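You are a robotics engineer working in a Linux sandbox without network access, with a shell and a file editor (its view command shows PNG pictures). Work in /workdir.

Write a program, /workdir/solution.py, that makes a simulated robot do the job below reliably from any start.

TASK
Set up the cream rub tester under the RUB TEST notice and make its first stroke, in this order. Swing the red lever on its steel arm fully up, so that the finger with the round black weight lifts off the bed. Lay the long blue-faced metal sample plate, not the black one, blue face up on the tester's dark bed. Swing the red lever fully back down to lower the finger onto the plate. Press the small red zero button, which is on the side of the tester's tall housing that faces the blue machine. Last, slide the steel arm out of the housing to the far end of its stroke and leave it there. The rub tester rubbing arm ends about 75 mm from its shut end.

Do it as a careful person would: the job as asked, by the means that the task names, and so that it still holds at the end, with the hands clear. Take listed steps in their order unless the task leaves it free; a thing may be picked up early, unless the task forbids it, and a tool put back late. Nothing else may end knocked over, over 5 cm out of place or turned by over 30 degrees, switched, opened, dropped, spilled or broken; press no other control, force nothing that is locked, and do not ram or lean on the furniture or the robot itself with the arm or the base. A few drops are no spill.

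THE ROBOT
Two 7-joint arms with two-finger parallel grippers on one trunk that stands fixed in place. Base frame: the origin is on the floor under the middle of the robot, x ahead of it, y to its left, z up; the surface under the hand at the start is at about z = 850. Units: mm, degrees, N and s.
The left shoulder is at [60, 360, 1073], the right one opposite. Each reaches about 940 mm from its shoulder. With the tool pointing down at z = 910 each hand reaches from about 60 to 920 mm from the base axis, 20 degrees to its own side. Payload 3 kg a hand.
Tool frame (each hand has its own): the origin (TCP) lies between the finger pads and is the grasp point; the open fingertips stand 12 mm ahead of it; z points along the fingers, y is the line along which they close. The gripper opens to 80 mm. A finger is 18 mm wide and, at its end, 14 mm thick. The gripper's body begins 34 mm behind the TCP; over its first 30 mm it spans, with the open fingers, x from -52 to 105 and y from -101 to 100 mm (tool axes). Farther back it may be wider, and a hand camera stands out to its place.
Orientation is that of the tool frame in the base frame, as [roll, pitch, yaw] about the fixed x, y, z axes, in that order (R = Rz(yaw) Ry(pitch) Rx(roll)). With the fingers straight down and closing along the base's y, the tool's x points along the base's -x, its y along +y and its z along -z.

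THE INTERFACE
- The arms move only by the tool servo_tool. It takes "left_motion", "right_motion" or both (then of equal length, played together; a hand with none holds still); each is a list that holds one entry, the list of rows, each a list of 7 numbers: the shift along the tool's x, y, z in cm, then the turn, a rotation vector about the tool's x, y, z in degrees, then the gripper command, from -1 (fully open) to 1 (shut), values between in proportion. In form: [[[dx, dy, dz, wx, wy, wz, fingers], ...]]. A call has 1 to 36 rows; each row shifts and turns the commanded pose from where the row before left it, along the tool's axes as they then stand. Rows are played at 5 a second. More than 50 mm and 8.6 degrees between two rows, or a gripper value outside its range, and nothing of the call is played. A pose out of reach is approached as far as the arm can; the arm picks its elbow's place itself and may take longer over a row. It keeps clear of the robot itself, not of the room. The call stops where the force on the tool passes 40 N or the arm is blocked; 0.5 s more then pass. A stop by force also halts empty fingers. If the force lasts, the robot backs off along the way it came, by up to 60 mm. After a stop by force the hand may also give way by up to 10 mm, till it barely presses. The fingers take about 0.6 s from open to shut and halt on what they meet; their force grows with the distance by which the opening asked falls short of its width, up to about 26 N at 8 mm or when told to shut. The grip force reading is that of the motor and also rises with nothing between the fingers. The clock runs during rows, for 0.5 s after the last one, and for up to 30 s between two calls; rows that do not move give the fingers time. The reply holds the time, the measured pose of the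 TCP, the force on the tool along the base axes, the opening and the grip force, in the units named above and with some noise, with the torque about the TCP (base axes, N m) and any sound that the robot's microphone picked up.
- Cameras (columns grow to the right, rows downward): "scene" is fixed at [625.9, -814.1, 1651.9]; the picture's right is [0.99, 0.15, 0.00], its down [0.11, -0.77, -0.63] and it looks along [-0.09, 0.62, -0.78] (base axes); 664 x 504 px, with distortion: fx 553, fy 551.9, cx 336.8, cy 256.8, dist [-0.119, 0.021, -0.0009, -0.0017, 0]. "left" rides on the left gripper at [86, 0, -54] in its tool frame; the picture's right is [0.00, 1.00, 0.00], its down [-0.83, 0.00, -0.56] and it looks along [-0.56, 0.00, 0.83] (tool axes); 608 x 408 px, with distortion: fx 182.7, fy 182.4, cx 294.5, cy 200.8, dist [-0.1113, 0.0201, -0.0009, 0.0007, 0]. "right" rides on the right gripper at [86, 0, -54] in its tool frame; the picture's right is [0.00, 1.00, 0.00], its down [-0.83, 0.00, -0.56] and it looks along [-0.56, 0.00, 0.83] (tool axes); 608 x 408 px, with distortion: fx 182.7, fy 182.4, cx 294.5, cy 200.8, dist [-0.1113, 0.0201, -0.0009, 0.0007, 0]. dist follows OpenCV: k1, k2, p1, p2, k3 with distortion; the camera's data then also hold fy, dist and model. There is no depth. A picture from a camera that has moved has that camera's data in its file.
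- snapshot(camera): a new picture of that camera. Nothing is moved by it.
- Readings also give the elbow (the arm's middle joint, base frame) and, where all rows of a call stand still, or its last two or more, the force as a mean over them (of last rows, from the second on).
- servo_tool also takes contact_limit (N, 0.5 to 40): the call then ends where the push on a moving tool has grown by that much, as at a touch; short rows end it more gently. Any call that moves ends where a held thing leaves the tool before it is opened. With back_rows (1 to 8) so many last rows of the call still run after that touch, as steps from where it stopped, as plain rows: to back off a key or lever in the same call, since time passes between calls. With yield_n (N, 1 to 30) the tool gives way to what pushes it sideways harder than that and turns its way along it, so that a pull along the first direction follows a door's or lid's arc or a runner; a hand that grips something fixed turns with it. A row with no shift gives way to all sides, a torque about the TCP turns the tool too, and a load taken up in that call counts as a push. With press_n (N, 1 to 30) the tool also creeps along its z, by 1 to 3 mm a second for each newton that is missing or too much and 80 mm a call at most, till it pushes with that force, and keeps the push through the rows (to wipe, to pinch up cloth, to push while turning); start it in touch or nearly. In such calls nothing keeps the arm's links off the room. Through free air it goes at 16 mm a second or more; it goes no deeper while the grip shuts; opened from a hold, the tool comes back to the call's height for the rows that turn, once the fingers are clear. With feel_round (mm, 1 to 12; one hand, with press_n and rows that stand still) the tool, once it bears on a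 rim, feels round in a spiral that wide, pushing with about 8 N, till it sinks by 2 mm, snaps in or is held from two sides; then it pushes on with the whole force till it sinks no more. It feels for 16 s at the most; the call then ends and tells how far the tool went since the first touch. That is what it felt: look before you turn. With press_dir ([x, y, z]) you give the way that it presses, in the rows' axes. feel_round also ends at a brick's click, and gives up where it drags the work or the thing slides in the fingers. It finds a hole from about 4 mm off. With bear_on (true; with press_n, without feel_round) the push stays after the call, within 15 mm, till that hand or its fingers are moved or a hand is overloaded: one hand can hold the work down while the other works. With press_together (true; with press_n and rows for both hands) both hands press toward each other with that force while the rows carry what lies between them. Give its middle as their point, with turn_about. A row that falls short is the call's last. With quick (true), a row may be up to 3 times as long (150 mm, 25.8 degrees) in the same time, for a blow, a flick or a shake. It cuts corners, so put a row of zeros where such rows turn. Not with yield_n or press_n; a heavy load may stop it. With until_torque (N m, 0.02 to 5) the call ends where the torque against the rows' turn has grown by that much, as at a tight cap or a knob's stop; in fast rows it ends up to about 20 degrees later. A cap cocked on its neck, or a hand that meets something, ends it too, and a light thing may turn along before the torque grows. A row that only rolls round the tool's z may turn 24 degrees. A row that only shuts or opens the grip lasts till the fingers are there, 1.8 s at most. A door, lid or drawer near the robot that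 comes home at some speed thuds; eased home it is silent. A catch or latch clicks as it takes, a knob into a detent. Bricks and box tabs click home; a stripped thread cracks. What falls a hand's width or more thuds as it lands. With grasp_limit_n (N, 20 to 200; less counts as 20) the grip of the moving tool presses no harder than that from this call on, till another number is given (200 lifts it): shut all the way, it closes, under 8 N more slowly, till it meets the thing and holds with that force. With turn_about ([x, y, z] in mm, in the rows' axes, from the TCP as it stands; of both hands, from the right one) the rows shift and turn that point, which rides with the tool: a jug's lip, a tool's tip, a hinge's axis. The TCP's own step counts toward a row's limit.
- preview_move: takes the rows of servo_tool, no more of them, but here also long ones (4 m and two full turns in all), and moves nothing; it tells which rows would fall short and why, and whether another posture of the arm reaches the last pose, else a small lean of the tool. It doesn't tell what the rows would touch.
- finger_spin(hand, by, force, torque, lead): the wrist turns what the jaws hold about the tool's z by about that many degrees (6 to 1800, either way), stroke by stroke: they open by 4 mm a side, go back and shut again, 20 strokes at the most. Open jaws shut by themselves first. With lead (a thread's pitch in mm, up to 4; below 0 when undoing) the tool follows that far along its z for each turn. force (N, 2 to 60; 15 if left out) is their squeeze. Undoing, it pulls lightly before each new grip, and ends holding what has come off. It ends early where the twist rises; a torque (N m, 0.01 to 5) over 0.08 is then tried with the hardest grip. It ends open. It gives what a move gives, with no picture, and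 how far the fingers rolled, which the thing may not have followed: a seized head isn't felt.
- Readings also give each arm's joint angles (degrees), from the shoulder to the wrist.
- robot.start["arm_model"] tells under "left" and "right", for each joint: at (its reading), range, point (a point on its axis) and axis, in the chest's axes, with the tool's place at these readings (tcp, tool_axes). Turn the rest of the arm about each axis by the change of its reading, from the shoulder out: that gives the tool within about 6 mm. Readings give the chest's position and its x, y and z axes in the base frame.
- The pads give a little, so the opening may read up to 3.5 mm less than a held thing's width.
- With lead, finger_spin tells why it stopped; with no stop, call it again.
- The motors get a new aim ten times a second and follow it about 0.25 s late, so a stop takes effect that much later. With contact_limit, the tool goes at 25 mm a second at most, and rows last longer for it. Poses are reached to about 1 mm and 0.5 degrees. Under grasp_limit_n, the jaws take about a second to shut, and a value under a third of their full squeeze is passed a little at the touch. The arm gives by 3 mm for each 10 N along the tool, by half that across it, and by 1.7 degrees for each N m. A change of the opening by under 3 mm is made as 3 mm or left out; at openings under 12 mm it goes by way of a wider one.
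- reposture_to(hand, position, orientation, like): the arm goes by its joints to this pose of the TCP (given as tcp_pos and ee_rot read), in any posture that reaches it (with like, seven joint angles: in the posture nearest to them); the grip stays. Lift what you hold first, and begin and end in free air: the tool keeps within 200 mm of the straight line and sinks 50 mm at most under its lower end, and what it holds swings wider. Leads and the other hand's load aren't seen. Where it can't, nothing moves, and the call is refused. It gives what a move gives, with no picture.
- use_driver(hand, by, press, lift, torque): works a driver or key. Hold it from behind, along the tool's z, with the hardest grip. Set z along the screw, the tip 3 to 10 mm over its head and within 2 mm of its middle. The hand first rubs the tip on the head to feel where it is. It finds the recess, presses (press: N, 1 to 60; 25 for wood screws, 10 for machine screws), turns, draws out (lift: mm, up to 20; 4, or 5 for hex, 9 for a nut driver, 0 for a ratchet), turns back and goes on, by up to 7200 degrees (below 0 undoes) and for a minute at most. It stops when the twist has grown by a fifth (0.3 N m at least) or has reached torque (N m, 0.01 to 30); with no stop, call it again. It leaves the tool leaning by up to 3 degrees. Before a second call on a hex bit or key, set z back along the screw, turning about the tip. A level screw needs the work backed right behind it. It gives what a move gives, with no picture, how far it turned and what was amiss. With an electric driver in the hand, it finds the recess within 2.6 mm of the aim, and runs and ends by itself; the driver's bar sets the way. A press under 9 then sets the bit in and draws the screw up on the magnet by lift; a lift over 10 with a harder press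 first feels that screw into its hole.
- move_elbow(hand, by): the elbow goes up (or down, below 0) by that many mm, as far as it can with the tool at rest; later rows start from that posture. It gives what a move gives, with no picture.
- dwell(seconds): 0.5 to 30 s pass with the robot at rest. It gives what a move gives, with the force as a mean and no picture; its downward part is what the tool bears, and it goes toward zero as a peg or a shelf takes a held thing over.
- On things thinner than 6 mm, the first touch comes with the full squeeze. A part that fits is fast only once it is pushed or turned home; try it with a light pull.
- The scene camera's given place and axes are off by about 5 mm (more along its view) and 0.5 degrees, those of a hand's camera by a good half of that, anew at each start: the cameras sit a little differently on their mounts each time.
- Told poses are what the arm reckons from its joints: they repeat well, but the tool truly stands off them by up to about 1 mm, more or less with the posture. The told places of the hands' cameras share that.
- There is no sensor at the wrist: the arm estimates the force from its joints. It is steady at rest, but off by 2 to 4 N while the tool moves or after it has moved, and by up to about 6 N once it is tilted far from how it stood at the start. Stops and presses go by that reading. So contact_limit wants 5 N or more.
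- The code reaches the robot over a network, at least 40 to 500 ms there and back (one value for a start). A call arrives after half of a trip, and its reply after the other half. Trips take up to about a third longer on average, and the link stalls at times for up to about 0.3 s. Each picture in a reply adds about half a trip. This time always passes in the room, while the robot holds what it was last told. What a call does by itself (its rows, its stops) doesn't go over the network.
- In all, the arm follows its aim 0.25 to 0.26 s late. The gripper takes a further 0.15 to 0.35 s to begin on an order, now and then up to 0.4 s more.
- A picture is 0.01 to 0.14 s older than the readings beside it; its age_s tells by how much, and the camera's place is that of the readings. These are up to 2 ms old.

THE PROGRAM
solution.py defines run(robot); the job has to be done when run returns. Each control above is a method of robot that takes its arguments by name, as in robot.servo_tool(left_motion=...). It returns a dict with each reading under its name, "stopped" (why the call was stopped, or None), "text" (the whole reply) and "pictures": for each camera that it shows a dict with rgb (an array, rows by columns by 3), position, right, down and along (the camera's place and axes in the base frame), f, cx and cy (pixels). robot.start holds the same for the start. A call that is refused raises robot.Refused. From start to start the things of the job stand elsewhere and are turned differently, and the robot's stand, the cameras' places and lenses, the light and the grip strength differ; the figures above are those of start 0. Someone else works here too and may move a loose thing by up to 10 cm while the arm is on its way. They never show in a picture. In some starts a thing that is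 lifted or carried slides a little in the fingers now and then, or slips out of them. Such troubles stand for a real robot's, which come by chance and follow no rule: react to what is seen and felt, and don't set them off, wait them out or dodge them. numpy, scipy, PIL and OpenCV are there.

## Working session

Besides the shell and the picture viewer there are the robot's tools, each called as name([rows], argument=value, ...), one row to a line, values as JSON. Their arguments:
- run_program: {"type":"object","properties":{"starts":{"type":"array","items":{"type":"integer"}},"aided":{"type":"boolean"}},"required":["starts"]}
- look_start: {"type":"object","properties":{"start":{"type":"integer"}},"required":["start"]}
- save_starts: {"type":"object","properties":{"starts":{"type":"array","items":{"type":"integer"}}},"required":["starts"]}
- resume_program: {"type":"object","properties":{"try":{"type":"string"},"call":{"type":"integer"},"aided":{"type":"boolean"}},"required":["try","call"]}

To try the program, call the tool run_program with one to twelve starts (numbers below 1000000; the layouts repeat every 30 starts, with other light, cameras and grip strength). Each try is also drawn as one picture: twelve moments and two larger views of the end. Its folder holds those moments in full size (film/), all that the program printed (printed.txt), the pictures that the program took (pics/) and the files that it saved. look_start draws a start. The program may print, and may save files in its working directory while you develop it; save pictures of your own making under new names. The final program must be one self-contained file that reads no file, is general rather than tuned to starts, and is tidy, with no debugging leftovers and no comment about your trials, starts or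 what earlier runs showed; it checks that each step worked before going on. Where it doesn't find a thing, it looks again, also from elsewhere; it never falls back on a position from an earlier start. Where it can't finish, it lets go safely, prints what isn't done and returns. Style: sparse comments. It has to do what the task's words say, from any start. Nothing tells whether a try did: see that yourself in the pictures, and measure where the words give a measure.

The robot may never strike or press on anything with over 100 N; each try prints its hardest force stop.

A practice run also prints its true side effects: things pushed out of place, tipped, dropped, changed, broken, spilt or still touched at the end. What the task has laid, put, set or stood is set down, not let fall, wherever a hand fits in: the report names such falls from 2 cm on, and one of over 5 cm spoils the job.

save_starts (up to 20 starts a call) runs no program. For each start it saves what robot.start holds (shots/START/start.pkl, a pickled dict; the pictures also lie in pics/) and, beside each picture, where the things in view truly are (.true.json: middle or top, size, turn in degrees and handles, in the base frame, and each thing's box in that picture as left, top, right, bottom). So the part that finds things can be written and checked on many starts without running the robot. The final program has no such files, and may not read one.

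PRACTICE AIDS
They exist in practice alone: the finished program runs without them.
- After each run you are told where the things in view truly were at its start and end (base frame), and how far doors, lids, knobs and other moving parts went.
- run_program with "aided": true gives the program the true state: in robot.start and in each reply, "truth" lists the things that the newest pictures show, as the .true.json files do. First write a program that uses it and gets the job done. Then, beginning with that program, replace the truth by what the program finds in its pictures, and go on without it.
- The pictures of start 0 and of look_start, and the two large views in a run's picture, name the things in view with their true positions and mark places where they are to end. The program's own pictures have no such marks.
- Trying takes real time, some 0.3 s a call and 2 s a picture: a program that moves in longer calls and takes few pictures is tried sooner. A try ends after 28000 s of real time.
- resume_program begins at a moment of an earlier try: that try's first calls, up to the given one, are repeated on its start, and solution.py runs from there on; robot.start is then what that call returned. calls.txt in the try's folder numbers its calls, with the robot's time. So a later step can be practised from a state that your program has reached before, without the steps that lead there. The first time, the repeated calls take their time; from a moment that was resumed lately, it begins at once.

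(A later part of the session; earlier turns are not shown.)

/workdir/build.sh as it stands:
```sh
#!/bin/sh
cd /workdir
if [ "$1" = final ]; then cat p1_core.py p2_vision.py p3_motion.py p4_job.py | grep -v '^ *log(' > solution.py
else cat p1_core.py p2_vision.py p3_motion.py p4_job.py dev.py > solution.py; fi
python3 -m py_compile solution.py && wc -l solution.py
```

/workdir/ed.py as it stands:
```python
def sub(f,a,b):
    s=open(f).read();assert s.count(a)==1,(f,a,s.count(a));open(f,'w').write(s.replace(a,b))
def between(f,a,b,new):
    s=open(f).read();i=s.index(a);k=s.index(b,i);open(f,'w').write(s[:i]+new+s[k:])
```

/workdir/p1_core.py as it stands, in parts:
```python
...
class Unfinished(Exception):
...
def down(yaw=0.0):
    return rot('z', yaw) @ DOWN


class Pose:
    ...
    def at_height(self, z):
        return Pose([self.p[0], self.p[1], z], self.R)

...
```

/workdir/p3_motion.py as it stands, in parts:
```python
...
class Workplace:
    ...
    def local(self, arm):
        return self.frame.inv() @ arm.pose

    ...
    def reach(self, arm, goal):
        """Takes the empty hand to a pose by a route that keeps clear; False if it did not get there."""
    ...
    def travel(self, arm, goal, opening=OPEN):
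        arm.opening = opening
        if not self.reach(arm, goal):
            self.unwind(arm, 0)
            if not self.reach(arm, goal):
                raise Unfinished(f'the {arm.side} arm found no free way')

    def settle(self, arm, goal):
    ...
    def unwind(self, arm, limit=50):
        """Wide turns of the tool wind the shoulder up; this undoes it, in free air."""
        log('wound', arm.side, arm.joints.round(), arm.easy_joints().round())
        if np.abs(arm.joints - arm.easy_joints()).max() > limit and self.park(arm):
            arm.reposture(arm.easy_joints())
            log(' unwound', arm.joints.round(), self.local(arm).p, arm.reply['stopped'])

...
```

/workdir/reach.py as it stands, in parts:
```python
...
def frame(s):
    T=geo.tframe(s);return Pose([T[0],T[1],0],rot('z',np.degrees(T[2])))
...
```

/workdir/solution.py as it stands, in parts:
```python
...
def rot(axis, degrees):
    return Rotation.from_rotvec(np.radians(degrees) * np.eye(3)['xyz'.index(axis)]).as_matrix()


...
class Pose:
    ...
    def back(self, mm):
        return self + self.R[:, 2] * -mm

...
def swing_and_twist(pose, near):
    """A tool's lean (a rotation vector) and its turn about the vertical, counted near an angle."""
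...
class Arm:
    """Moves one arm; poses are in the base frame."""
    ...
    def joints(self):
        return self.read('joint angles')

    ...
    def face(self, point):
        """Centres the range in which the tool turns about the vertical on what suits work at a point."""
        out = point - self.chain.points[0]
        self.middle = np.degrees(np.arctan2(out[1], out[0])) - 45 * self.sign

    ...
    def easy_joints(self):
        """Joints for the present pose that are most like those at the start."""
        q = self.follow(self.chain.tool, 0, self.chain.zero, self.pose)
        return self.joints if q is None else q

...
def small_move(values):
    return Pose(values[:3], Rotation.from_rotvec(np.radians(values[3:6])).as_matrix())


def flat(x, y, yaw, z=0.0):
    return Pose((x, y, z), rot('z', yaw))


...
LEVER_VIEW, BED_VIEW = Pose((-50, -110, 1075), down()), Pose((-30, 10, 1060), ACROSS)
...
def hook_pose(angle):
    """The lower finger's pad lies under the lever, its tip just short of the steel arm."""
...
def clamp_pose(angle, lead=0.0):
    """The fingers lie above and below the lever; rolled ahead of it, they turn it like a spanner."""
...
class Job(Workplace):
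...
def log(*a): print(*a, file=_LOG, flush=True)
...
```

```bash
cd /workdir && cut -c1-220 runs/026_start1022/log.txt | grep -v "^ *swing" | head -70; cat > x6.py <<'E'

def run(robot):
    np.set_printoptions(suppress=True, precision=1, linewidth=200)
    print(robot.start['text'][:1500])
    arm = Arm(robot, 'right')
    print(arm.chain.low, arm.chain.high)
E
./build.sh; cat x6.py >> solution.py
```

```text
== find the tester 0.0 0.0
tester 2.09 [ 587. -746.    0.] -43.99999999999999
route left [-1062.   727.  1203.] 1 room 211
  play l 18 5 off [0.4 0.1] q [ 15. -54. -28. 138. -23.  92.  -4.] 
route right [ -30.   10. 1060.] 1 room 55
  play r 20 10 off [1.5 0.2] q [-32.  14.  -3. 102.   1.  64.  99.] 
settle 1.5 0.2 [-32.  14.  -3. 102.   1.  64.  99.] None
look 1 11 [ -29.9    9.9 1059.6] [-0.0, (array([-148.4,  327.9,  853. ]), np.float64(67.0), 0), 0.0]
route right [ -40. -140. 1090.] 1 room 54
  play r 21 16 off [1.7 0.4] q [-49.  10.  -0. 103.   0.  67. -60.] 
settle 1.7 0.4 [-49.  10.  -0. 103.   0.  67. -60.] None
look 2 17 [ -40.6 -139.5 1089.1] [-0.0, (array([-148.4,  327.9,  853. ]), np.float64(67.0), 0), 0.0]
route right [ -50. -110. 1075.] 1 room 59
  play r 8 20 off [0.8 0.4] q [-43.   8.  -3. 108.   0.  64.  -2.] 
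look 3 20 [ -50.7 -109.7 1074.7] [-0.0, (array([-148.4,  327.9,  853. ]), np.float64(67.0), 0), 0.0]
survey 0.97 [ 590.9 -746.6    0. ] -45.23843901984934 [2.2 0.9 5.9] [-0.2  0.  -0.1]
== swing the lever up 20.0 5.2
route right [ -50. -110. 1075.] 1 room 59
look 4 22 [ -50.6 -110.1 1074.5] [-0.0, (array([-158.6,  322.3,  853. ]), np.float64(68.2), 0), 0.0]
lever 0.95 [0.2 0.8 1. ]
route right [ -54. -137.  991.] 1 room 14
  play r 18 27 off [0.7 0.1] q [  6.  20. -64. 140. -39. -24. 116.] 
  play r 3 33 off [5.  0.5] q [-19.  25. -34. 131. -22. -22. 100.] 
     text right joints allow a turn about the tool's z of: [110.0, -360.0]
  play r 3 35 off [4.4 0.5] q [-19.  24. -34. 131. -22. -22. 100.] 
     text right joints allow a turn about the tool's z of: [110.0, -360.0]
  play r 3 36 off [4.9 0.5] q [-19.  23. -34. 131. -22. -21. 100.] 
     text right joints allow a turn about the tool's z of: [120.0, -360.0]
  play r 3 37 off [4.8 0.6] q [-19.  22. -34. 132. -22. -20.  99.] 
     text right joints allow a turn about the tool's z of: [120.0, -360.0]
  play r 3 39 off [5.5 0.5] q [-18.  22. -35. 132. -22. -20.  99.] 
     text right joints allow a turn about the tool's z of: [120.0, -360.0]
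  play r 3 40 off [7.6 0.4] q [-18.  21. -35. 132. -22. -19.  99.] 
     text right joints allow a turn about the tool's z of: [120.0, -360.0]
  play r 2 41 off [7.2 0.3] q [-18.  20. -35. 132. -22. -18.  98.] 
     text right joints allow a turn about the tool's z of: [120.0, -360.0]
  play r 8 44 off [1.1 0.5] q [ -9.  17. -43. 141. -15. -23.  92.] 
route right [ -50. -110. 1075.] 3 room 27
  play r 23 50 off [1.5 0.5] q [  70.  -23. -108.  106.  -24.   68.   16.] 
settle 1.5 0.5 [  70.  -23. -108.  106.  -24.   68.   16.] None
look 5 50 [ -50.5 -110.  1075.5] [30.4, (array([-158.6,  322.3,  853. ]), np.float64(68.2), 0), 1.1]
lever 0.93 [31.2  0.8 -1. ]
route right [ -70. -135. 1012.] 1 room 31
  play r 17 55 off [1.2 0.4] q [  5.   8. -50. 146.   8. -19.  64.] 
clamp 16.5 [-0.9 -0.1  3.3] 41.1 [-18.8  20.9 -32.2 135.9  -9.5 -22.6  81.3]
  play r 2 63 off [0.8 2. ] q [-21.  20. -32. 136. -15. -23.  77.] 
  play r 2 64 off [1.6 2. ] q [-24.  20. -30. 135. -21. -24.  73.] 
  play r 2 67 off [3.5 1.5] q [-29.  19. -27. 133. -33. -24.  70.] 
     text right joints allow a turn about the tool's z of: [160.0, -310.0]
  play r 1 68 off [4.5 1.4] q [-30.  19. -26. 133. -33. -24.  70.] 
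     text right joints allow a turn about the tool's z of: [160.0, -310.0]
  play r 1 69 off [6.4 1.3] q [-30.  19. -26. 133. -33. -23.  70.] 
     text right joints allow a turn about the tool's z of: [160.0, -310.0]
  play r 1 70 off [8.6 1.3] q [-30.  19. -26. 133. -34. -23.  70.] 
     text right joints allow a turn about the tool's z of: [160.0, -320.0]
  play r 1 71 off [10.9  1.2] q [-30.  19. -26. 133. -34. -23.  70.] 
     text right joints allow a turn about the tool's z of: [160.0, -320.0]
  play r 1 72 off [13.3  1.1] q [-31.  18. -25. 133. -34. -23.  70.] 
     text right joints allow a turn about the tool's z of: [160.0, -320.0]
route right [ -50. -110. 1075.] 1 room 27
  play r 13 81 off [1.3 0.2] q [-89.  12.  46. 107.  -9.  65.   6.] 
look 6 81 [ -50.6 -109.6 1076.1] [49.9, (array([-158.6,  322.3,  853. ]), np.float64(68.2), 0), 1.4]
lever 0.91 [51.2  1.2  0.2]
== lay the blue plate on the bed 81.2 5.2
look 7 81 [ -50.6 -109.6 1076.1] [49.9, (array([-158.6,  322.3,  853. ]), np.float64(68.2), 0), 1.4]
plate 0.56 0.64 [-210.5  611.1  871.6] 90.2 tilt 4.0
route right [-130.   60. 1080.] 1 room 64
look 8 85 [-130.4   59.3 1079.7] [49.9, (array([-158.6,  322.3,  853. ]), np.float64(68.2), 0), 1.4]
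plate 0.94 1.0 [-156.2  328.1  850.2] 67.9 tilt 1.0
 level 1.0 [-157.5  321.8  857.1] 68.1
1152 solution.py
```

resume_program(try="025_start1022", call=27)

```text
start 1022: the program ran to its end; ended at 56 s after 0 calls; force stops 0; side effects: none; picture: runs/027_start1022/film.png
truly, at the start (base frame, mm): rub tester lift lever middle [487.0, -824.0, 936.0], turned to -0.0 degrees (shut 0.0, open 50.0); rub sample plate middle [708.0, -407.0, 853.0], turned 23.0 degrees; rub tester bed top [590.0, -746.0, 880.0], turned -135.0 degrees; rub tester zero button middle [366.0, -971.0, 970.0], slid to -0.0 (shut 0.0, open 4.0); rub tester rubbing arm middle [467.0, -870.0, 935.0], slid to 0.0 (shut 0.0, open 85.0); shade booth read button middle [882.0, -302.0, 1335.0], slid to -0.0 (shut 0.0, open 4.0)
truly, at the end (base frame, mm): rub tester lift lever middle [491.0, -821.0, 949.0], turned to 26.2 degrees (shut 0.0, open 50.0); rub sample plate middle [708.0, -407.0, 853.0], turned 23.0 degrees; rub tester bed top [590.0, -746.0, 880.0], turned -135.0 degrees; rub tester zero button middle [366.0, -971.0, 970.0], slid to -0.0 (shut 0.0, open 4.0); rub tester rubbing arm middle [468.0, -868.0, 935.0], slid to 1.9 (shut 0.0, open 85.0); rub tester weighted finger middle [549.0, -787.0, 976.0], slid to 10.5 (shut 0.0, open 20.0); rub tester crank middle [357.0, -873.0, 923.0], turned to 0.0 degrees (shut 0.0, open 360.0); rub sample plate middle [224.0, -801.0, 853.0], turned -135.0 degrees; hinge cycler power switch middle [123.0, -1084.0, 905.0], turned to 0.0 degrees (shut 0.0, open 90.0)
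truly, parts that move: rub tester lift lever turns from 0 (shut) to 50 (open) degrees: -0 at the start, -0 to 26.3 on the way, 26.2 at the end; rub tester zero button slides from 0 (shut) to 4 (open) mm: -0 at the start, -0 to -0 on the way, -0 at the end; rub tester rubbing arm slides from 0 (shut) to 85 (open) mm: 0 at the start, 0 to 2.2 on the way, 1.9 at the end; shade booth read button slides from 0 (shut) to 4 (open) mm: -0 at the start, -0 to -0 on the way, -0 at the end; rub tester weighted finger slides from 0 (shut) to 20 (open) mm: -0 at the start, -0 to 10.5 on the way, 10.5 at the end; rub tester crank turns from 0 (shut) to 360 (open) degrees: 0 at the start, 0 to 0 on the way, 0 at the end; hinge cycler power switch turns from 0 (shut) to 90 (open) degrees: 0 at the start, 0 to 0 on the way, 0 at the end
time_s: 55.8
left_tcp_pos: [328.7, 514.6, 1202.8]
left_ee_rot: [180.0, 0.0, 180.0]
left_force: [0.0, -0.1, 0.5]
left_moment: [-0.02, -0.03, 0.0]
left_finger_gap: 80.0
left_gripper_force: 0.0
left_joint angles: [14.7, -54.1, -28.2, 137.9, -22.6, 92.5, -3.8]
left_elbow: [-136.3, 451.9, 1317.1]
right_tcp_pos: [445.1, -795.2, 1011.3]
right_ee_rot: [138.2, 20.5, 57.8]
right_force: [-1.3, 1.9, 1.7]
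right_moment: [-0.06, 0.04, 0.1]
right_finger_gap: 33.6
right_gripper_force: 0.1
right_joint angles: [45.6, -98.9, -80.9, 139.6, -127.5, 77.5, 118.7]
right_elbow: [-101.8, -641.0, 1036.8]
right hand out of reach, approached as far as the arm can: row 1 (row 1: joint 2, 7 at its end (1 is at the shoulder); short by 5.0 mm and 4.0 degrees)
right joints allow a turn about the tool's z of: [0.0, -360.0]
chest position: [-0.0, 0.0, 1073.0]
chest axes: [[1.0, 0.0, 0.0], [0.0, 1.0, 0.0], [0.0, 0.0, 1.0]]
[-164.  -99. -164.    6. -164.  -33. -209.] [164.  99. 164. 174. 164. 179. 119.]
```

```bash
cd /workdir; cat > x6.py <<'E'

def run(robot):
    job = Job(robot)
    job.frame = flat(590.9, -746.6, -45.24)
    arm = job.main = job.working = job.arms[0]
    for a in job.arms:
        a.face(job.frame.p)
    arm.twist = swing_and_twist(arm.pose, arm.middle)[1]
    arm.mount = small_move(np.array([2.2, 0.9, 5.9, -0.2, 0, -0.1]))
    arm.opening = arm.gap
    log('q', arm.joints, arm.twist, arm.middle, arm.easy_joints())
    job.unwind(arm, 0)
    log('q', arm.joints, job.local(arm).p)
    log(arm.reply['text'])
E
./build.sh; cat x6.py >> solution.py; grep -n "def park" -A18 p3_motion.py
```

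```text
1152 solution.py
172:    def park(self, arm):
173-        shoulder = arm.chain.points[0]
174-        for angle, radius in ((30 if arm.sign > 0 else 5, 310), (-20, 340), (-45, 420)):
175-            goal = self.frame.inv() @ Pose(shoulder + rot('z', arm.sign * angle) @ (radius, 0, 130), down())
176-            if self.room_at(arm, goal) > 50 and self.reach(arm, goal):
177-                return True
178-        return False
179-
180-    def unwind(self, arm, limit=50):
181-        """Wide turns of the tool wind the shoulder up; this undoes it, in free air."""
182-        log('wound', arm.side, arm.joints.round(), arm.easy_joints().round())
183-        if np.abs(arm.joints - arm.easy_joints()).max() > limit and self.park(arm):
184-            arm.reposture(arm.easy_joints())
185-            log(' unwound', arm.joints.round(), self.local(arm).p, arm.reply['stopped'])
186-
187-    def take_over(self, arm):
188-        """Parks the other arm before this one works."""
189-        if arm is not self.working:
190-            self.park(self.other(arm))
```

resume_program(try="025_start1022", call=27)

```text
start 1022: the program ran to its end; ended at 65 s after 3 calls; force stops 0; side effects: none; picture: runs/028_start1022/film.png
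truly, at the start (base frame, mm): rub tester lift lever middle [487.0, -824.0, 936.0], turned to -0.0 degrees (shut 0.0, open 50.0); rub sample plate middle [708.0, -407.0, 853.0], turned 23.0 degrees; rub tester bed top [590.0, -746.0, 880.0], turned -135.0 degrees; rub tester zero button middle [366.0, -971.0, 970.0], slid to -0.0 (shut 0.0, open 4.0); rub tester rubbing arm middle [467.0, -870.0, 935.0], slid to 0.0 (shut 0.0, open 85.0); shade booth read button middle [882.0, -302.0, 1335.0], slid to -0.0 (shut 0.0, open 4.0)
truly, at the end (base frame, mm): rub tester lift lever middle [491.0, -821.0, 949.0], turned to 26.1 degrees (shut 0.0, open 50.0); rub sample plate middle [708.0, -407.0, 853.0], turned 23.0 degrees; rub tester bed top [590.0, -746.0, 880.0], turned -135.0 degrees; rub tester zero button middle [366.0, -971.0, 970.0], slid to -0.0 (shut 0.0, open 4.0); rub tester rubbing arm middle [468.0, -868.0, 935.0], slid to 1.9 (shut 0.0, open 85.0)
truly, parts that move: rub tester lift lever turns from 0 (shut) to 50 (open) degrees: -0 at the start, -0 to 26.2 on the way, 26.1 at the end; rub tester zero button slides from 0 (shut) to 4 (open) mm: -0 at the start, -0 to -0 on the way, -0 at the end; rub tester rubbing arm slides from 0 (shut) to 85 (open) mm: 0 at the start, 0 to 1.9 on the way, 1.9 at the end; shade booth read button slides from 0 (shut) to 4 (open) mm: -0 at the start, -0 to -0 on the way, -0 at the end; rub tester weighted finger slides from 0 (shut) to 20 (open) mm: 10.5 at the start, 10.5 to 10.5 on the way, 10.5 at the end; rub tester crank turns from 0 (shut) to 360 (open) degrees: 0 at the start, 0 to 0 on the way, 0 at the end; hinge cycler power switch turns from 0 (shut) to 90 (open) degrees: 0 at the start, 0 to 0 on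 the way, 0 at the end
```

```bash
cd /workdir && cut -c1-330 $(ls -d runs/*start1022 | tail -1)/log.txt
```

```text
q [  45.6  -98.9  -80.9  139.6 -127.5   77.5  118.7] -114.29975802999462 8.93799014757056 [-54.    5.9  15.8 140.8  46.7 -16.5  24.8]
wound right [  46.  -99.  -81.  140. -128.   78.  119.] [-54.   6.  16. 141.  47. -17.  25.]
route right [-412.   96. 1203.] 1 room 44
  play r 23 61 off [1.9 0.2] q [ 70. -72. -39. 135. -39. 108.  42.] 
settle 1.9 0.2 [ 70. -72. -39. 135. -39. 108.  42.] None
 unwound [ -7. -45.   1. 139.   1.  86.  -6.] [-410.5   95.  1203.6] None
q [ -6.6 -45.2   0.9 139.1   0.7  86.1  -6.2] [-410.5   95.  1203.6]
time_s: 65.2
left_tcp_pos: [328.8, 514.6, 1202.9]
left_ee_rot: [180.0, 0.0, 180.0]
left_force: [-1.1, 0.8, -0.4]
left_moment: [-0.04, -0.13, -0.06]
left_finger_gap: 80.0
left_gripper_force: 0.0
left_joint angles: [14.7, -54.1, -28.2, 137.9, -22.6, 92.5, -3.8]
left_elbow: [-136.3, 451.9, 1317.1]
right_tcp_pos: [369.3, -388.2, 1203.6]
right_ee_rot: [179.9, 0.0, -179.8]
right_force: [0.1, 0.1, 2.1]
right_moment: [-0.04, 0.13, 0.02]
right_finger_gap: 33.6
right_gripper_force: 0.0
right_joint angles: [-6.6, -45.2, 0.9, 139.1, 0.7, 86.1, -6.2]
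right_elbow: [-105.1, -340.0, 1353.9]
chest position: [0.1, 0.0, 1073.0]
chest axes: [[1.0, 0.0, 0.0], [0.0, 1.0, 0.0], [0.0, 0.0, 1.0]]
```

```bash
cd /workdir && for d in runs/018* runs/019* runs/02[0-6]*; do [ -f $d/log.txt ] && echo "$d $(grep -m1 '^survey' $d/log.txt | cut -c13-42) $(grep -m1 '^clamp' $d/log.txt | sed 's/.*\[/[/')"; done | grep '\].*\[' | cut -c1-140; grep -n "def \|^class " fake.py; sed -n '/def ik/,/return/p' fake.py
```

```text
runs/018_start35  645.  -409.8    0. ] 0.245826 [-35.   13.8  21.  121.8 132.2   3.5 -77.2]
runs/018_start38  645.  -108.9    0. ] 0.020201 [-101.6  -26.4  114.   145.6   -2.8  -20.5   98.2]
runs/019_start32 [ 591.4 -745.7    0. ] -45.177 [-16.5  21.6 -35.8 135.2 -15.  -21.5  86.8]
runs/019_start34  695.5 -159.7    0. ] -0.10307 [ 47.2  21.7 -36.  136.5  22.6 -19.7  61.9]
runs/019_start37  746.  -210.1    0. ] -0.35484 [ 28.6  25.3 -26.7 128.4   8.2 -17.8  72.8]
runs/019_start40 [ 796.4 -160.2    0. ] 0.14690 [ 34.2  33.3 -31.3 116.7   0.6 -11.7  87. ]
runs/019_start42  694.6 -260.5    0. ] 0.084302 [ 16.8  17.7 -19.7 138.6   3.4 -22.9  65.9]
runs/019_start54  744.9 -160.     0. ] 0.002944 [ 41.6  27.9 -35.6 127.6   8.5 -16.1  79.1]
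runs/019_start56 [ 695.9 -110.3    0. ] -0.0190 [ 64.9  27.5 -51.3 135.8  13.7 -16.5  78.4]
runs/019_start80  520.6 -675.7    0. ] -45.2677 [-33.7   7.5 -11.2 154.4  12.4 -29.9  56.7]
runs/020_start60 [ 644.6 -109.3    0. ] -0.1169 [-98.3 -28.  111.1 145.5  -2.8 -18.8  98. ]
runs/020_start61  795.6 -109.4    0. ] -0.10105 [ 45.2  36.4 -38.4 115.1   3.2  -8.5  91.8]
runs/020_start64  695.5 -158.5    0. ] -0.04665 [ 76.9  43.  -65.2 121.4 118.7   8.9  -9.1]
runs/020_start65  645.3 -409.1    0. ] -0.03412 [-25.1  13.6  11.4 121.2 134.4   2.6 -77. ]
runs/020_start67 [ 744.8 -210.4    0. ] 0.04313 [ 28.1  25.2 -26.7 128.3   5.8 -17.6  73.7]
runs/020_start69  744.5 -109.     0. ] 0.224314 [ 53.1  31.5 -42.7 126.   10.8 -13.2  86.2]
runs/021_start74 [ 746.4 -109.5    0. ] -0.1857 [ 53.9  31.9 -43.7 125.6   9.5 -13.   86.1]
runs/021_start75 [ 744.4 -110.2    0. ] -0.1733 [ 55.4  31.5 -45.9 126.3   5.7 -12.6  85.7]
runs/021_start79  645.7 -110.5    0. ] -0.23297 [-101.4  -26.9  115.9  145.4    5.1  -19.2   97.2]
runs/021_start89 [ 594.8 -360.1    0. ] -0.0097 [ -6.9   4.9  -5.2 131.8 151.1   5.3 -89. ]
runs/026_start1020  645. -110.    0.] -0.02581631 [-101.   -27.   114.9  145.6    2.8  -19.7   96.9]
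runs/026_start1022 [ 590.9 -746.6    0. ] -45.238 [-18.8  20.9 -32.2 135.9  -9.5 -22.6  81.3]
8:def log(*a):LOG.append(' '.join(str(x) for x in a))
9:def TRUTH(a):return ''
10:def truef(s):
12:class Robot:
14:    def __init__(s,layout,rng):
20:    def set(s,k,gap):
24:    def servo_tool(s,left_motion=None,right_motion=None,**o):
41:    def reposture_to(s,hand,position,orientation,like):
43:def real_ik(ch,goal,q,rng):
46:class Fake(Job):
48:    def look(s,arm):return 'close'
49:    def picture(s,c):return None
50:    def seek_plate(s):return s.plate+(*s.robot.rng.normal(0,6,2),0)
51:    def sight_plate(s,*a):
54:    def read_lever(s,travel=0.):
56:    def quiet(s,f,*a):
58:    def swing(s,arm,pose_at,angle,end,beyond,step):
60:    def move(s,arm,*g,**o):
70:    def touch_down(s,arm,pose,margin):
72:    def pick_plate(s,arm,plate,grasp):
76:    def put_plate(s,arm):
78:    def holds_plate(s,arm):return s.held
79:    def check_load(s,arm):
82:    def let_go(s,arm):
84:    def clamp_lever(s,*a):s.thick=17;Job.clamp_lever(s,*a);s.thick=0
85:    def make_stroke(s):
87:        def rl(t=0.):
90:def plates(layout):
93:def trial(arg):
```

```bash
cd /workdir && cat x5.py | head -50; cut -c1-200 runs/026_start1020/log.txt | grep -v "^ *swing\|text\|^settle" | sed -n 14,110p
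```

```text
def stand(X,Y,yaw): return Pose(rot('z',yaw)@(X,-Y,0),rot('z',yaw))
def preview(j,arm,goals):
    rows=[];aim=arm.pose
    for pose in arm.path(arm.pose,arm.twist,[j.frame@g for g in goals],120,25):
        st=aim.inv()@pose;rows.append([*(st.p/10).tolist(),*np.degrees(rotvec(st.R)).tolist(),-1]);aim=pose
    r=j.robot.preview_move(**{arm.side+'_motion':[rows]})
    return len(rows),r['text']
def run(robot):
    j=Job(robot);log(j.arms[0].chain.low,j.arms[0].chain.high)
    for X,Y,yaw in [(X,Y,-45) for X in (745,795,845,895,945) for Y in (110,160)]:
        j.frame=stand(X,Y,yaw);arm=j.arms[0];arm.face(j.frame.p)
        for name,G in (('hook',[LEVER_VIEW,hook_pose(0)+(-55,0,39),hook_pose(0)+(-25,0,-6),hook_pose(0)+(0,0,-6),hook_pose(28),hook_pose(28)+(-45,0,-6)]),('clamp',[LEVER_VIEW,clamp_pose(28).back(70),clamp_pose(28),clamp_pose(50,10),clamp_pose(50,10).back(60)])):
            log(X,Y,yaw,name,*preview(j,arm,G))
survey 1.0 [ 645. -110.    0.] -0.025816313715280072 [ 2.2 -0.1 -1.5] [-0.4  0.1  0. ]
== swing the lever up 17.3 5.2
route right [ -50. -110. 1075.] 1 room 59
look 4 19 [ -50.  -108.9 1074.2] [-0.0, (array([-212.1,  300.9,  853. ]), np.float64(-45.0), 0), 0.0]
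lever 0.95 [0.  0.5 0.8]
route right [ -54. -137.  990.] 1 room 14
  play r 18 24 off [1.1 0.4] q [-81. -28.  91. 151. -21. -18. 120.] 
  play r 3 30 off [4.1 0.5] q [-109.  -28.  121.  142.   -0.  -21.  102.] 
  play r 3 32 off [6.7 0.8] q [-108.  -28.  121.  142.   -0.  -21.  102.] 
  play r 3 33 off [6.5 0.8] q [-108.  -27.  120.  142.   -1.  -21.  101.] 
  play r 3 35 off [6.9 0.8] q [-107.  -26.  119.  142.   -0.  -20.  100.] 
  play r 3 36 off [7.  0.8] q [-106.  -26.  118.  142.   -0.  -19.  100.] 
  play r 3 38 off [6.9 0.8] q [-104.  -25.  117.  142.    0.  -18.  100.] 
  play r 3 39 off [8.5 0.4] q [-103.  -25.  116.  142.    1.  -18.   99.] 
  play r 3 40 off [10.2  0.1] q [-101.  -25.  115.  142.    1.  -17.   99.] 
  play r 9 43 off [1.5 0.4] q [-90. -24. 107. 150.   5. -20.  97.] 
route right [ -50. -110. 1075.] 3 room 23
  play r 23 50 off [1.3 0.2] q [-32.   1.  47. 117.  -1.  62.  15.] 
look 5 50 [ -50.4 -110.3 1073.8] [25.7, (array([-212.1,  300.9,  853. ]), np.float64(-45.0), 0), 2.3]
lever 0.95 [25.8  1.8  0.5]
route right [ -70. -137. 1007.] 1 room 30
  play r 18 55 off [2.1 0.2] q [-68. -25.  85. 155.   1. -14.  99.] 
clamp 16.7 [ 0.2 -2.9 -1.8] 26.0 [-101.   -27.   114.9  145.6    2.8  -19.7   96.9]
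  play r 2 64 off [3.1 1.2] q [-100.  -27.  114.  146.   -0.  -20.   93.] 
  play r 2 65 off [5.3 1. ] q [-100.  -27.  113.  146.   -1.  -20.   91.] 
  play r 2 66 off [4.8 1.1] q [-100.  -26.  112.  146.   -5.  -21.   88.] 
  play r 3 68 off [5. 1.] q [-100.  -24.  112.  146.   -9.  -21.   84.] 
  play r 3 69 off [5.5 1. ] q [-101.  -23.  111.  146.  -13.  -22.   79.] 
  play r 2 71 off [6.3 0.9] q [-101.  -22.  111.  146.  -16.  -22.   76.] 
  play r 1 72 off [7.3 0.7] q [-101.  -21.  110.  146.  -16.  -21.   76.] 
  play r 1 73 off [9.3 0.8] q [-101.  -21.  110.  146.  -16.  -21.   76.] 
  play r 1 74 off [11.6  1. ] q [-101.  -21.  110.  146.  -17.  -21.   76.] 
route right [ -50. -110. 1075.] 1 room 31
  play r 13 83 off [1.3 0.3] q [-11.   1.  26. 117.   0.  62.  15.] 
look 6 83 [ -50.1 -109.1 1076. ] [50.0, (array([-212.1,  300.9,  853. ]), np.float64(-45.0), 0), 1.7]
lever 0.93 [50.   0.5  2.5]
== lay the blue plate on the bed 82.7 5.2
look 7 83 [ -50.1 -109.1 1076. ] [50.0, (array([-212.1,  300.9,  853. ]), np.float64(-45.0), 0), 1.7]
plate 0.89 1.0 [-212.6  296.1  856.3] 135.0 tilt 1.4
 level 1.0 [-212.3  295.5  857.1] 134.9
wound right [-11.   1.  26. 117.   0.  62.  15.] [ -6.   1.  21. 117.   0.  62.  15.]
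grasp right [-239.1  322.4  862. ] 135 lean 0
route right [-239.  322.  965.] 1 room 28
  play r 14 89 off [1.7 0.3] q [ 30.  32.  34.  96. -20.  59. 116.] 
look 8 90 [-238.6  322.1  965.3] [49.9, (array([-212.1,  300.9,  853. ]), np.float64(-45.0), 0), 1.7]
plate 0.95 1.0 [-212.2  301.   857.5] 134.7 tilt 0.3
 level 1.0 [-212.   300.9  857. ] 134.7
  play r 7 93 off [0.9 0.3] q [ 41.  37.  21.  98. -16.  48. 114.] 
  stop right stopped in row 14 (right hand): the force on the tool changed by as much as was asked; the [ 1.  -0.1  6.2] [ 0.5 -1.3  0.8]
  play r 15 97 off [6.3 0.3] q [ 44.  38.  17.  98. -14.  46. 112.] stopped in row 14 (right hand): the force on the tool changed by as much as was asked; the commanded pose now lies on the row's line
touch [ 1.  -0.1  0.2] [ 0.5 -1.3  0.8]
look 9 102 [-238.2  327.5  877.8] [49.8, (array([-212.1,  300.9,  868. ]), np.float64(-46.0), 0), 1.7]
load 1.0 [-37.3   0.4   6.1] [0.1 0.1 0.3] 54.5
route right [-121.   37.  878.] 1 room 21
  play r 16 106 off [1.9 0.4] q [ 40.  17.  -8. 129.   4.  34. 119.] 
look 10 106 [-122.5   37.   878.2] [49.8, (array([-122.,   -1.,  868.]), np.float64(-90.0), 0), 1.7]
load 1.0 [-37.6   0.6   6.9] [ 0.3 -0.1  0.2] 54.5
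room to lay 7.0
  stop right stopped in row 9 (right hand): the held thing left the tool; the commanded pose is now the [-77.8  -0.3  -0.4] [ 0.9  0.4 -1. ]
  play r 25 111 off [82.6  0.3] q [ 39.  18.  -9. 122.   4.  40. 116.] stopped in row 9 (right hand): the held thing left the tool; the commanded pose is now the measured one
route right [ -30.   10. 1060.] 1 room 42
look 11 116 [ -29.8    8.8 1060.5] [49.7, (array([-90.,  -0., 853.]), np.float64(89.0), 0), 1.7]
plate 0.94 1.0 [-90.2  -1.8 852.6] 89.2 tilt 1.6
 level 1.0 [-89.4  -1.  856.1] 89.0
wound right [ 36.  12. -11. 105.   3.  63. 114.] [  5.  12.  22. 105.  -5.  63. 119.]
drag right [-89.4  -1.  869. ] 0 lean 0
route right [-89.  -1. 965.] 3 room 17
  play r 44 128 off [0.9 0.3] q [  24.    9.    3.  124.   -0.   47. -153.] 
look 12 128 [-88.5  -0.9 965.3] [49.7, (array([-90.,  -0., 853.]), np.float64(89.0), 0), 1.7]
plate 0.93 1.0 [-90.1   1.1 858.9] 91.0 tilt 3.6
 level 1.0 [-90.1  -0.5 858.9] 89.7
  stop right stopped in row 22 (right hand): the force on the tool changed by as much as was asked; the [ 1.4 -0.5  6.1] [-0.6 -0.3 -1.2]
  play r 24 138 off [6.3 0.2] q [  27.   19.   -0.  126.    0.   34. -154.] stopped in row 22 (right hand): the force on the tool changed by as much as was asked; the commanded pose now lies on the ro
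touch [ 1.4 -0.5  0.1] [-0.6 -0.3 -1.2]
route right [-164.  109.  869.] 1 room 17
  play r 17 142 off [1.9 0.1] q [  36.   19.    4.  127.   -2.   34. -139.] 
dragged [-162.3  108.1  869.1] [ 2.8 -3.1  7. ]
  play r 7 145 off [3.6 0.1] q [  35.    9.    6.  125.   -1.   46. -140.] 
  play r 4 147 off [3.8 0.1] q [  35.    9.    6.  125.   -1.   46. -140.] 
look 13 147 [-163.7  108.5  961.4] [49.5, (array([-164. ,  108.9,  853. ]), np.float64(89.0), 0), 1.7]
plate 0.95 1.0 [-163.9  108.6  857.6] 89.2 tilt 0.7
 level 1.0 [-163.9  108.2  857.5] 88.9
wound right [  35.    9.    6.  125.   -1.   46. -140.] [  33.    9.    7.  125.   -1.   46. -139.]
grasp right [-163.2  146.2  862. ] 89 lean 0
route right [-163.  146.  965.] 1 room 42
  play r 39 157 off [4.  0.3] q [ 97.  22. -56. 118.  23.  52. 119.] 
look 14 158 [-162.3  146.   964.9] [49.5, (array([-164. ,  108.9,  853. ]), np.float64(89.0), 0), 1.7]
plate 0.93 1.0 [-163.8  108.3  856.7] 88.7 tilt 0.2
 level 1.0 [-163.8  108.4  857.1] 88.7
  play r 7 161 off [0.9 0.4] q [ 90.  32. -48. 119.  35.  43. 111.] 
  stop right stopped in row 12 (right hand): the force on the tool changed by as much as was asked; the [0.1 0.5 6.5] [-1.1 -3.6 -0.4]
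  play r 15 164 off [6.5 0.4] q [ 89.  33. -46. 119.  36.  42. 110.] stopped in row 12 (right hand): the force on the tool changed by as much as was asked; the commanded pose now lies on the row's lin
touch [0.1 0.5 0.5] [-1.1 -3.6 -0.4]
look 15 169 [-163.   146.9  878.2] [49.4, (array([-164. ,  107.9,  868. ]), np.float64(89.0), 0), 1.7]
load 1.0 [-38.4   0.4   6.5] [ 0.5 -0.1  0.5] 54.5
route right [-121.   38.  879.] 1 room 21
look 16 171 [-121.8   37.7  878.4] [49.4, (array([-122.,   -1.,  869.]), np.float64(-90.0), 1), 1.7]
```

```bash
cd /workdir && grep -n "def travel" -A9 p3_motion.py && grep -n "def read_lever" -A12 p4_job.py && python3 - <<'E'
from ed import sub, between
sub('p3_motion.py', """        arm.opening = opening
        if not self.reach(arm, goal):
            self.unwind(arm, 0)
            if not self.reach(arm, goal):
                raise Unfinished(f'the {arm.side} arm found no free way')
""", """        \"\"\"Reaches a pose; if the arm runs into a joint's end, it starts afresh and comes in from above.\"\"\"
        arm.opening = opening
        if self.reach(arm, goal):
            return
        for yaw in (0, -50, 50):
            self.unwind(arm, 0)
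            self.reach(arm, Pose(goal.p, down(yaw)).at_height(max(goal.p[2], 1090)))
            if self.reach(arm, goal):
                return
        raise Unfinished(f'the {arm.side} arm found no free way')
""")
E
```

```text
153:    def travel(self, arm, goal, opening=OPEN):
154-        arm.opening = opening
155-        if not self.reach(arm, goal):
156-            self.unwind(arm, 0)
157-            if not self.reach(arm, goal):
158-                raise Unfinished(f'the {arm.side} arm found no free way')
159-
160-    def settle(self, arm, goal):
161-        """Corrects what a free move left over."""
162-        for _ in range(3):
47:    def read_lever(self, travel=0.0):
48-        """The lever's angle and the steel arm's travel."""
49-        arm = self.take_over(self.main)
50-        for shift in ((0, 0, 0), (-30, 20, 0), (-30, -20, -15)):
51-            self.travel(arm, LEVER_VIEW + shift + (0, travel, 0))
52-            state = find_lever(self.look(arm), self.frame)
53-            if state is not None:
54-                return state[0], max(state[1], 0.0)
55-        raise Unfinished('the lever was not seen')
56-
57-    def swing(self, arm, pose_at, angle, end, beyond, step):
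58-        """Leads the lever to an angle, and by up to so many degrees beyond it till its stop is felt.
59-
```

```bash
cd /workdir && cat > x6.py <<'E'

def run(robot):
    job = Job(robot)
    job.frame = flat(590.9, -746.6, -45.24)
    arm = job.main = job.working = job.arms[0]
    for a in job.arms:
        a.face(job.frame.p)
    arm.twist = swing_and_twist(arm.pose, arm.middle)[1]
    arm.opening = 34
    log('RES start', arm.joints.round(), arm.easy_joints().round())
    for name, goal in (('clamp', clamp_pose(26).back(70)), ('hook', hook_pose(0) + (-55, 0, 39))):
        high = max(goal.p[2], 1090)
        up = lambda yaw: Pose(goal.p, down(yaw)).at_height(high)
        turned = lambda yaw: Pose(goal.p, rot('z', yaw) @ goal.R).at_height(high)
        for how, ways in (('view', [LEVER_VIEW]), ('up0', [up(0)]), ('up-60', [up(-60)]), ('turn-25', [up(0), turned(-25)]), ('turn25', [up(0), turned(25)])):
            job.unwind(arm, 0)
            oks = [job.reach(arm, w) for w in ways]
            q1 = arm.joints.round()
            ok = job.reach(arm, goal)
            log('RES', name, how, oks, ok, q1, arm.joints.round())
E
./build.sh; cat x6.py >> solution.py
```

```text
1157 solution.py
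```

resume_program(try="025_start1022", call=22)

```text
start 1022: the program ran to its end; ended at 267 s after 61 calls; force stops 0; side effects: none; picture: runs/029_start1022/film.png
truly, at the start (base frame, mm): rub tester lift lever middle [487.0, -824.0, 936.0], turned to -0.0 degrees (shut 0.0, open 50.0); rub sample plate middle [708.0, -407.0, 853.0], turned 23.0 degrees; rub tester bed top [590.0, -746.0, 880.0], turned -135.0 degrees; rub tester zero button middle [366.0, -971.0, 970.0], slid to -0.0 (shut 0.0, open 4.0); rub tester rubbing arm middle [467.0, -870.0, 935.0], slid to 0.0 (shut 0.0, open 85.0); shade booth read button middle [882.0, -302.0, 1335.0], slid to -0.0 (shut 0.0, open 4.0)
truly, at the end (base frame, mm): rub tester lift lever middle [490.0, -821.0, 949.0], turned to 24.2 degrees (shut 0.0, open 50.0); rub sample plate middle [708.0, -407.0, 853.0], turned 23.0 degrees; rub tester bed top [590.0, -746.0, 880.0], turned -135.0 degrees; rub tester zero button middle [366.0, -971.0, 970.0], slid to -0.0 (shut 0.0, open 4.0); rub tester rubbing arm middle [468.0, -868.0, 935.0], slid to 1.9 (shut 0.0, open 85.0); rub tester weighted finger middle [549.0, -787.0, 975.0], slid to 9.7 (shut 0.0, open 20.0); rub tester crank middle [357.0, -873.0, 923.0], turned to 0.0 degrees (shut 0.0, open 360.0); rub sample plate middle [224.0, -801.0, 853.0], turned -135.0 degrees; hinge cycler power switch middle [123.0, -1084.0, 905.0], turned to 0.0 degrees (shut 0.0, open 90.0)
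truly, parts that move: rub tester lift lever turns from 0 (shut) to 50 (open) degrees: -0 at the start, -0 to 26.3 on the way, 24.2 at the end; rub tester zero button slides from 0 (shut) to 4 (open) mm: -0 at the start, -0 to -0 on the way, -0 at the end; rub tester rubbing arm slides from 0 (shut) to 85 (open) mm: 0 at the start, 0 to 2.2 on the way, 1.9 at the end; shade booth read button slides from 0 (shut) to 4 (open) mm: -0 at the start, -0 to -0 on the way, -0 at the end; rub tester weighted finger slides from 0 (shut) to 20 (open) mm: -0 at the start, -0 to 10.5 on the way, 9.7 at the end; rub tester crank turns from 0 (shut) to 360 (open) degrees: 0 at the start, 0 to 0 on the way, 0 at the end; hinge cycler power switch turns from 0 (shut) to 90 (open) degrees: 0 at the start, 0 to 0 on the way, 0 at the end
```

```bash
cd /workdir && grep RES $(ls -d runs/*start1022 | tail -1)/log.txt | cut -c1-200
```

```text
RES start [  70.  -22. -108.  107.  -22.   67.   15.] [-23.   9. -24. 107.   4.  64.  -3.]
RES clamp view [np.True_] True [-26.   9. -21. 107.   4.  64.  -3.] [ 20.  20. -78. 142. -44. -23. 118.]
RES clamp up0 [np.True_] True [-26.   5. -24. 110.   2.  66.  -5.] [ 20.  20. -79. 142. -44. -23. 119.]
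RES clamp up-60 [np.True_] True [-36.   5. -13. 110.   1.  66.  56.] [ 39.  38. -82. 132. 114.  17. -13.]
RES clamp turn-25 [np.True_, np.True_] True [-123.  -26.   74.  140.  -17.    7.  118.] [-163.  -14.  109.  145.  -26.  -20.   99.]
RES clamp turn25 [np.True_, np.True_] True [-11.  -8. -32. 136.  65.   9. -13.] [  8.  14. -51. 121. 148.  -4. -67.]
RES hook view [np.True_] True [-26.   9. -21. 107.   3.  64.  -3.] [-11.  13. -40. 143.  -9. -21.  84.]
RES hook up0 [np.True_] True [-26.   8. -24. 107.   4.  66.  -5.] [-13.  12. -37. 143.  -7. -21.  82.]
RES hook up-60 [np.True_] True [-35.   7. -14. 107.   2.  66.  56.] [  3.  18. -58. 141. -30. -23. 105.]
RES hook turn-25 [np.True_, np.True_] True [ 48.  38. -92. 136.  40.   9.  76.] [-17.  12. -31. 143.  -0. -22.  76.]
RES hook turn25 [np.True_, np.True_] True [-17.  -5. -27. 133.  66.  12. -11.] [ -1.  16. -42. 120. 142.  -2. -59.]
```

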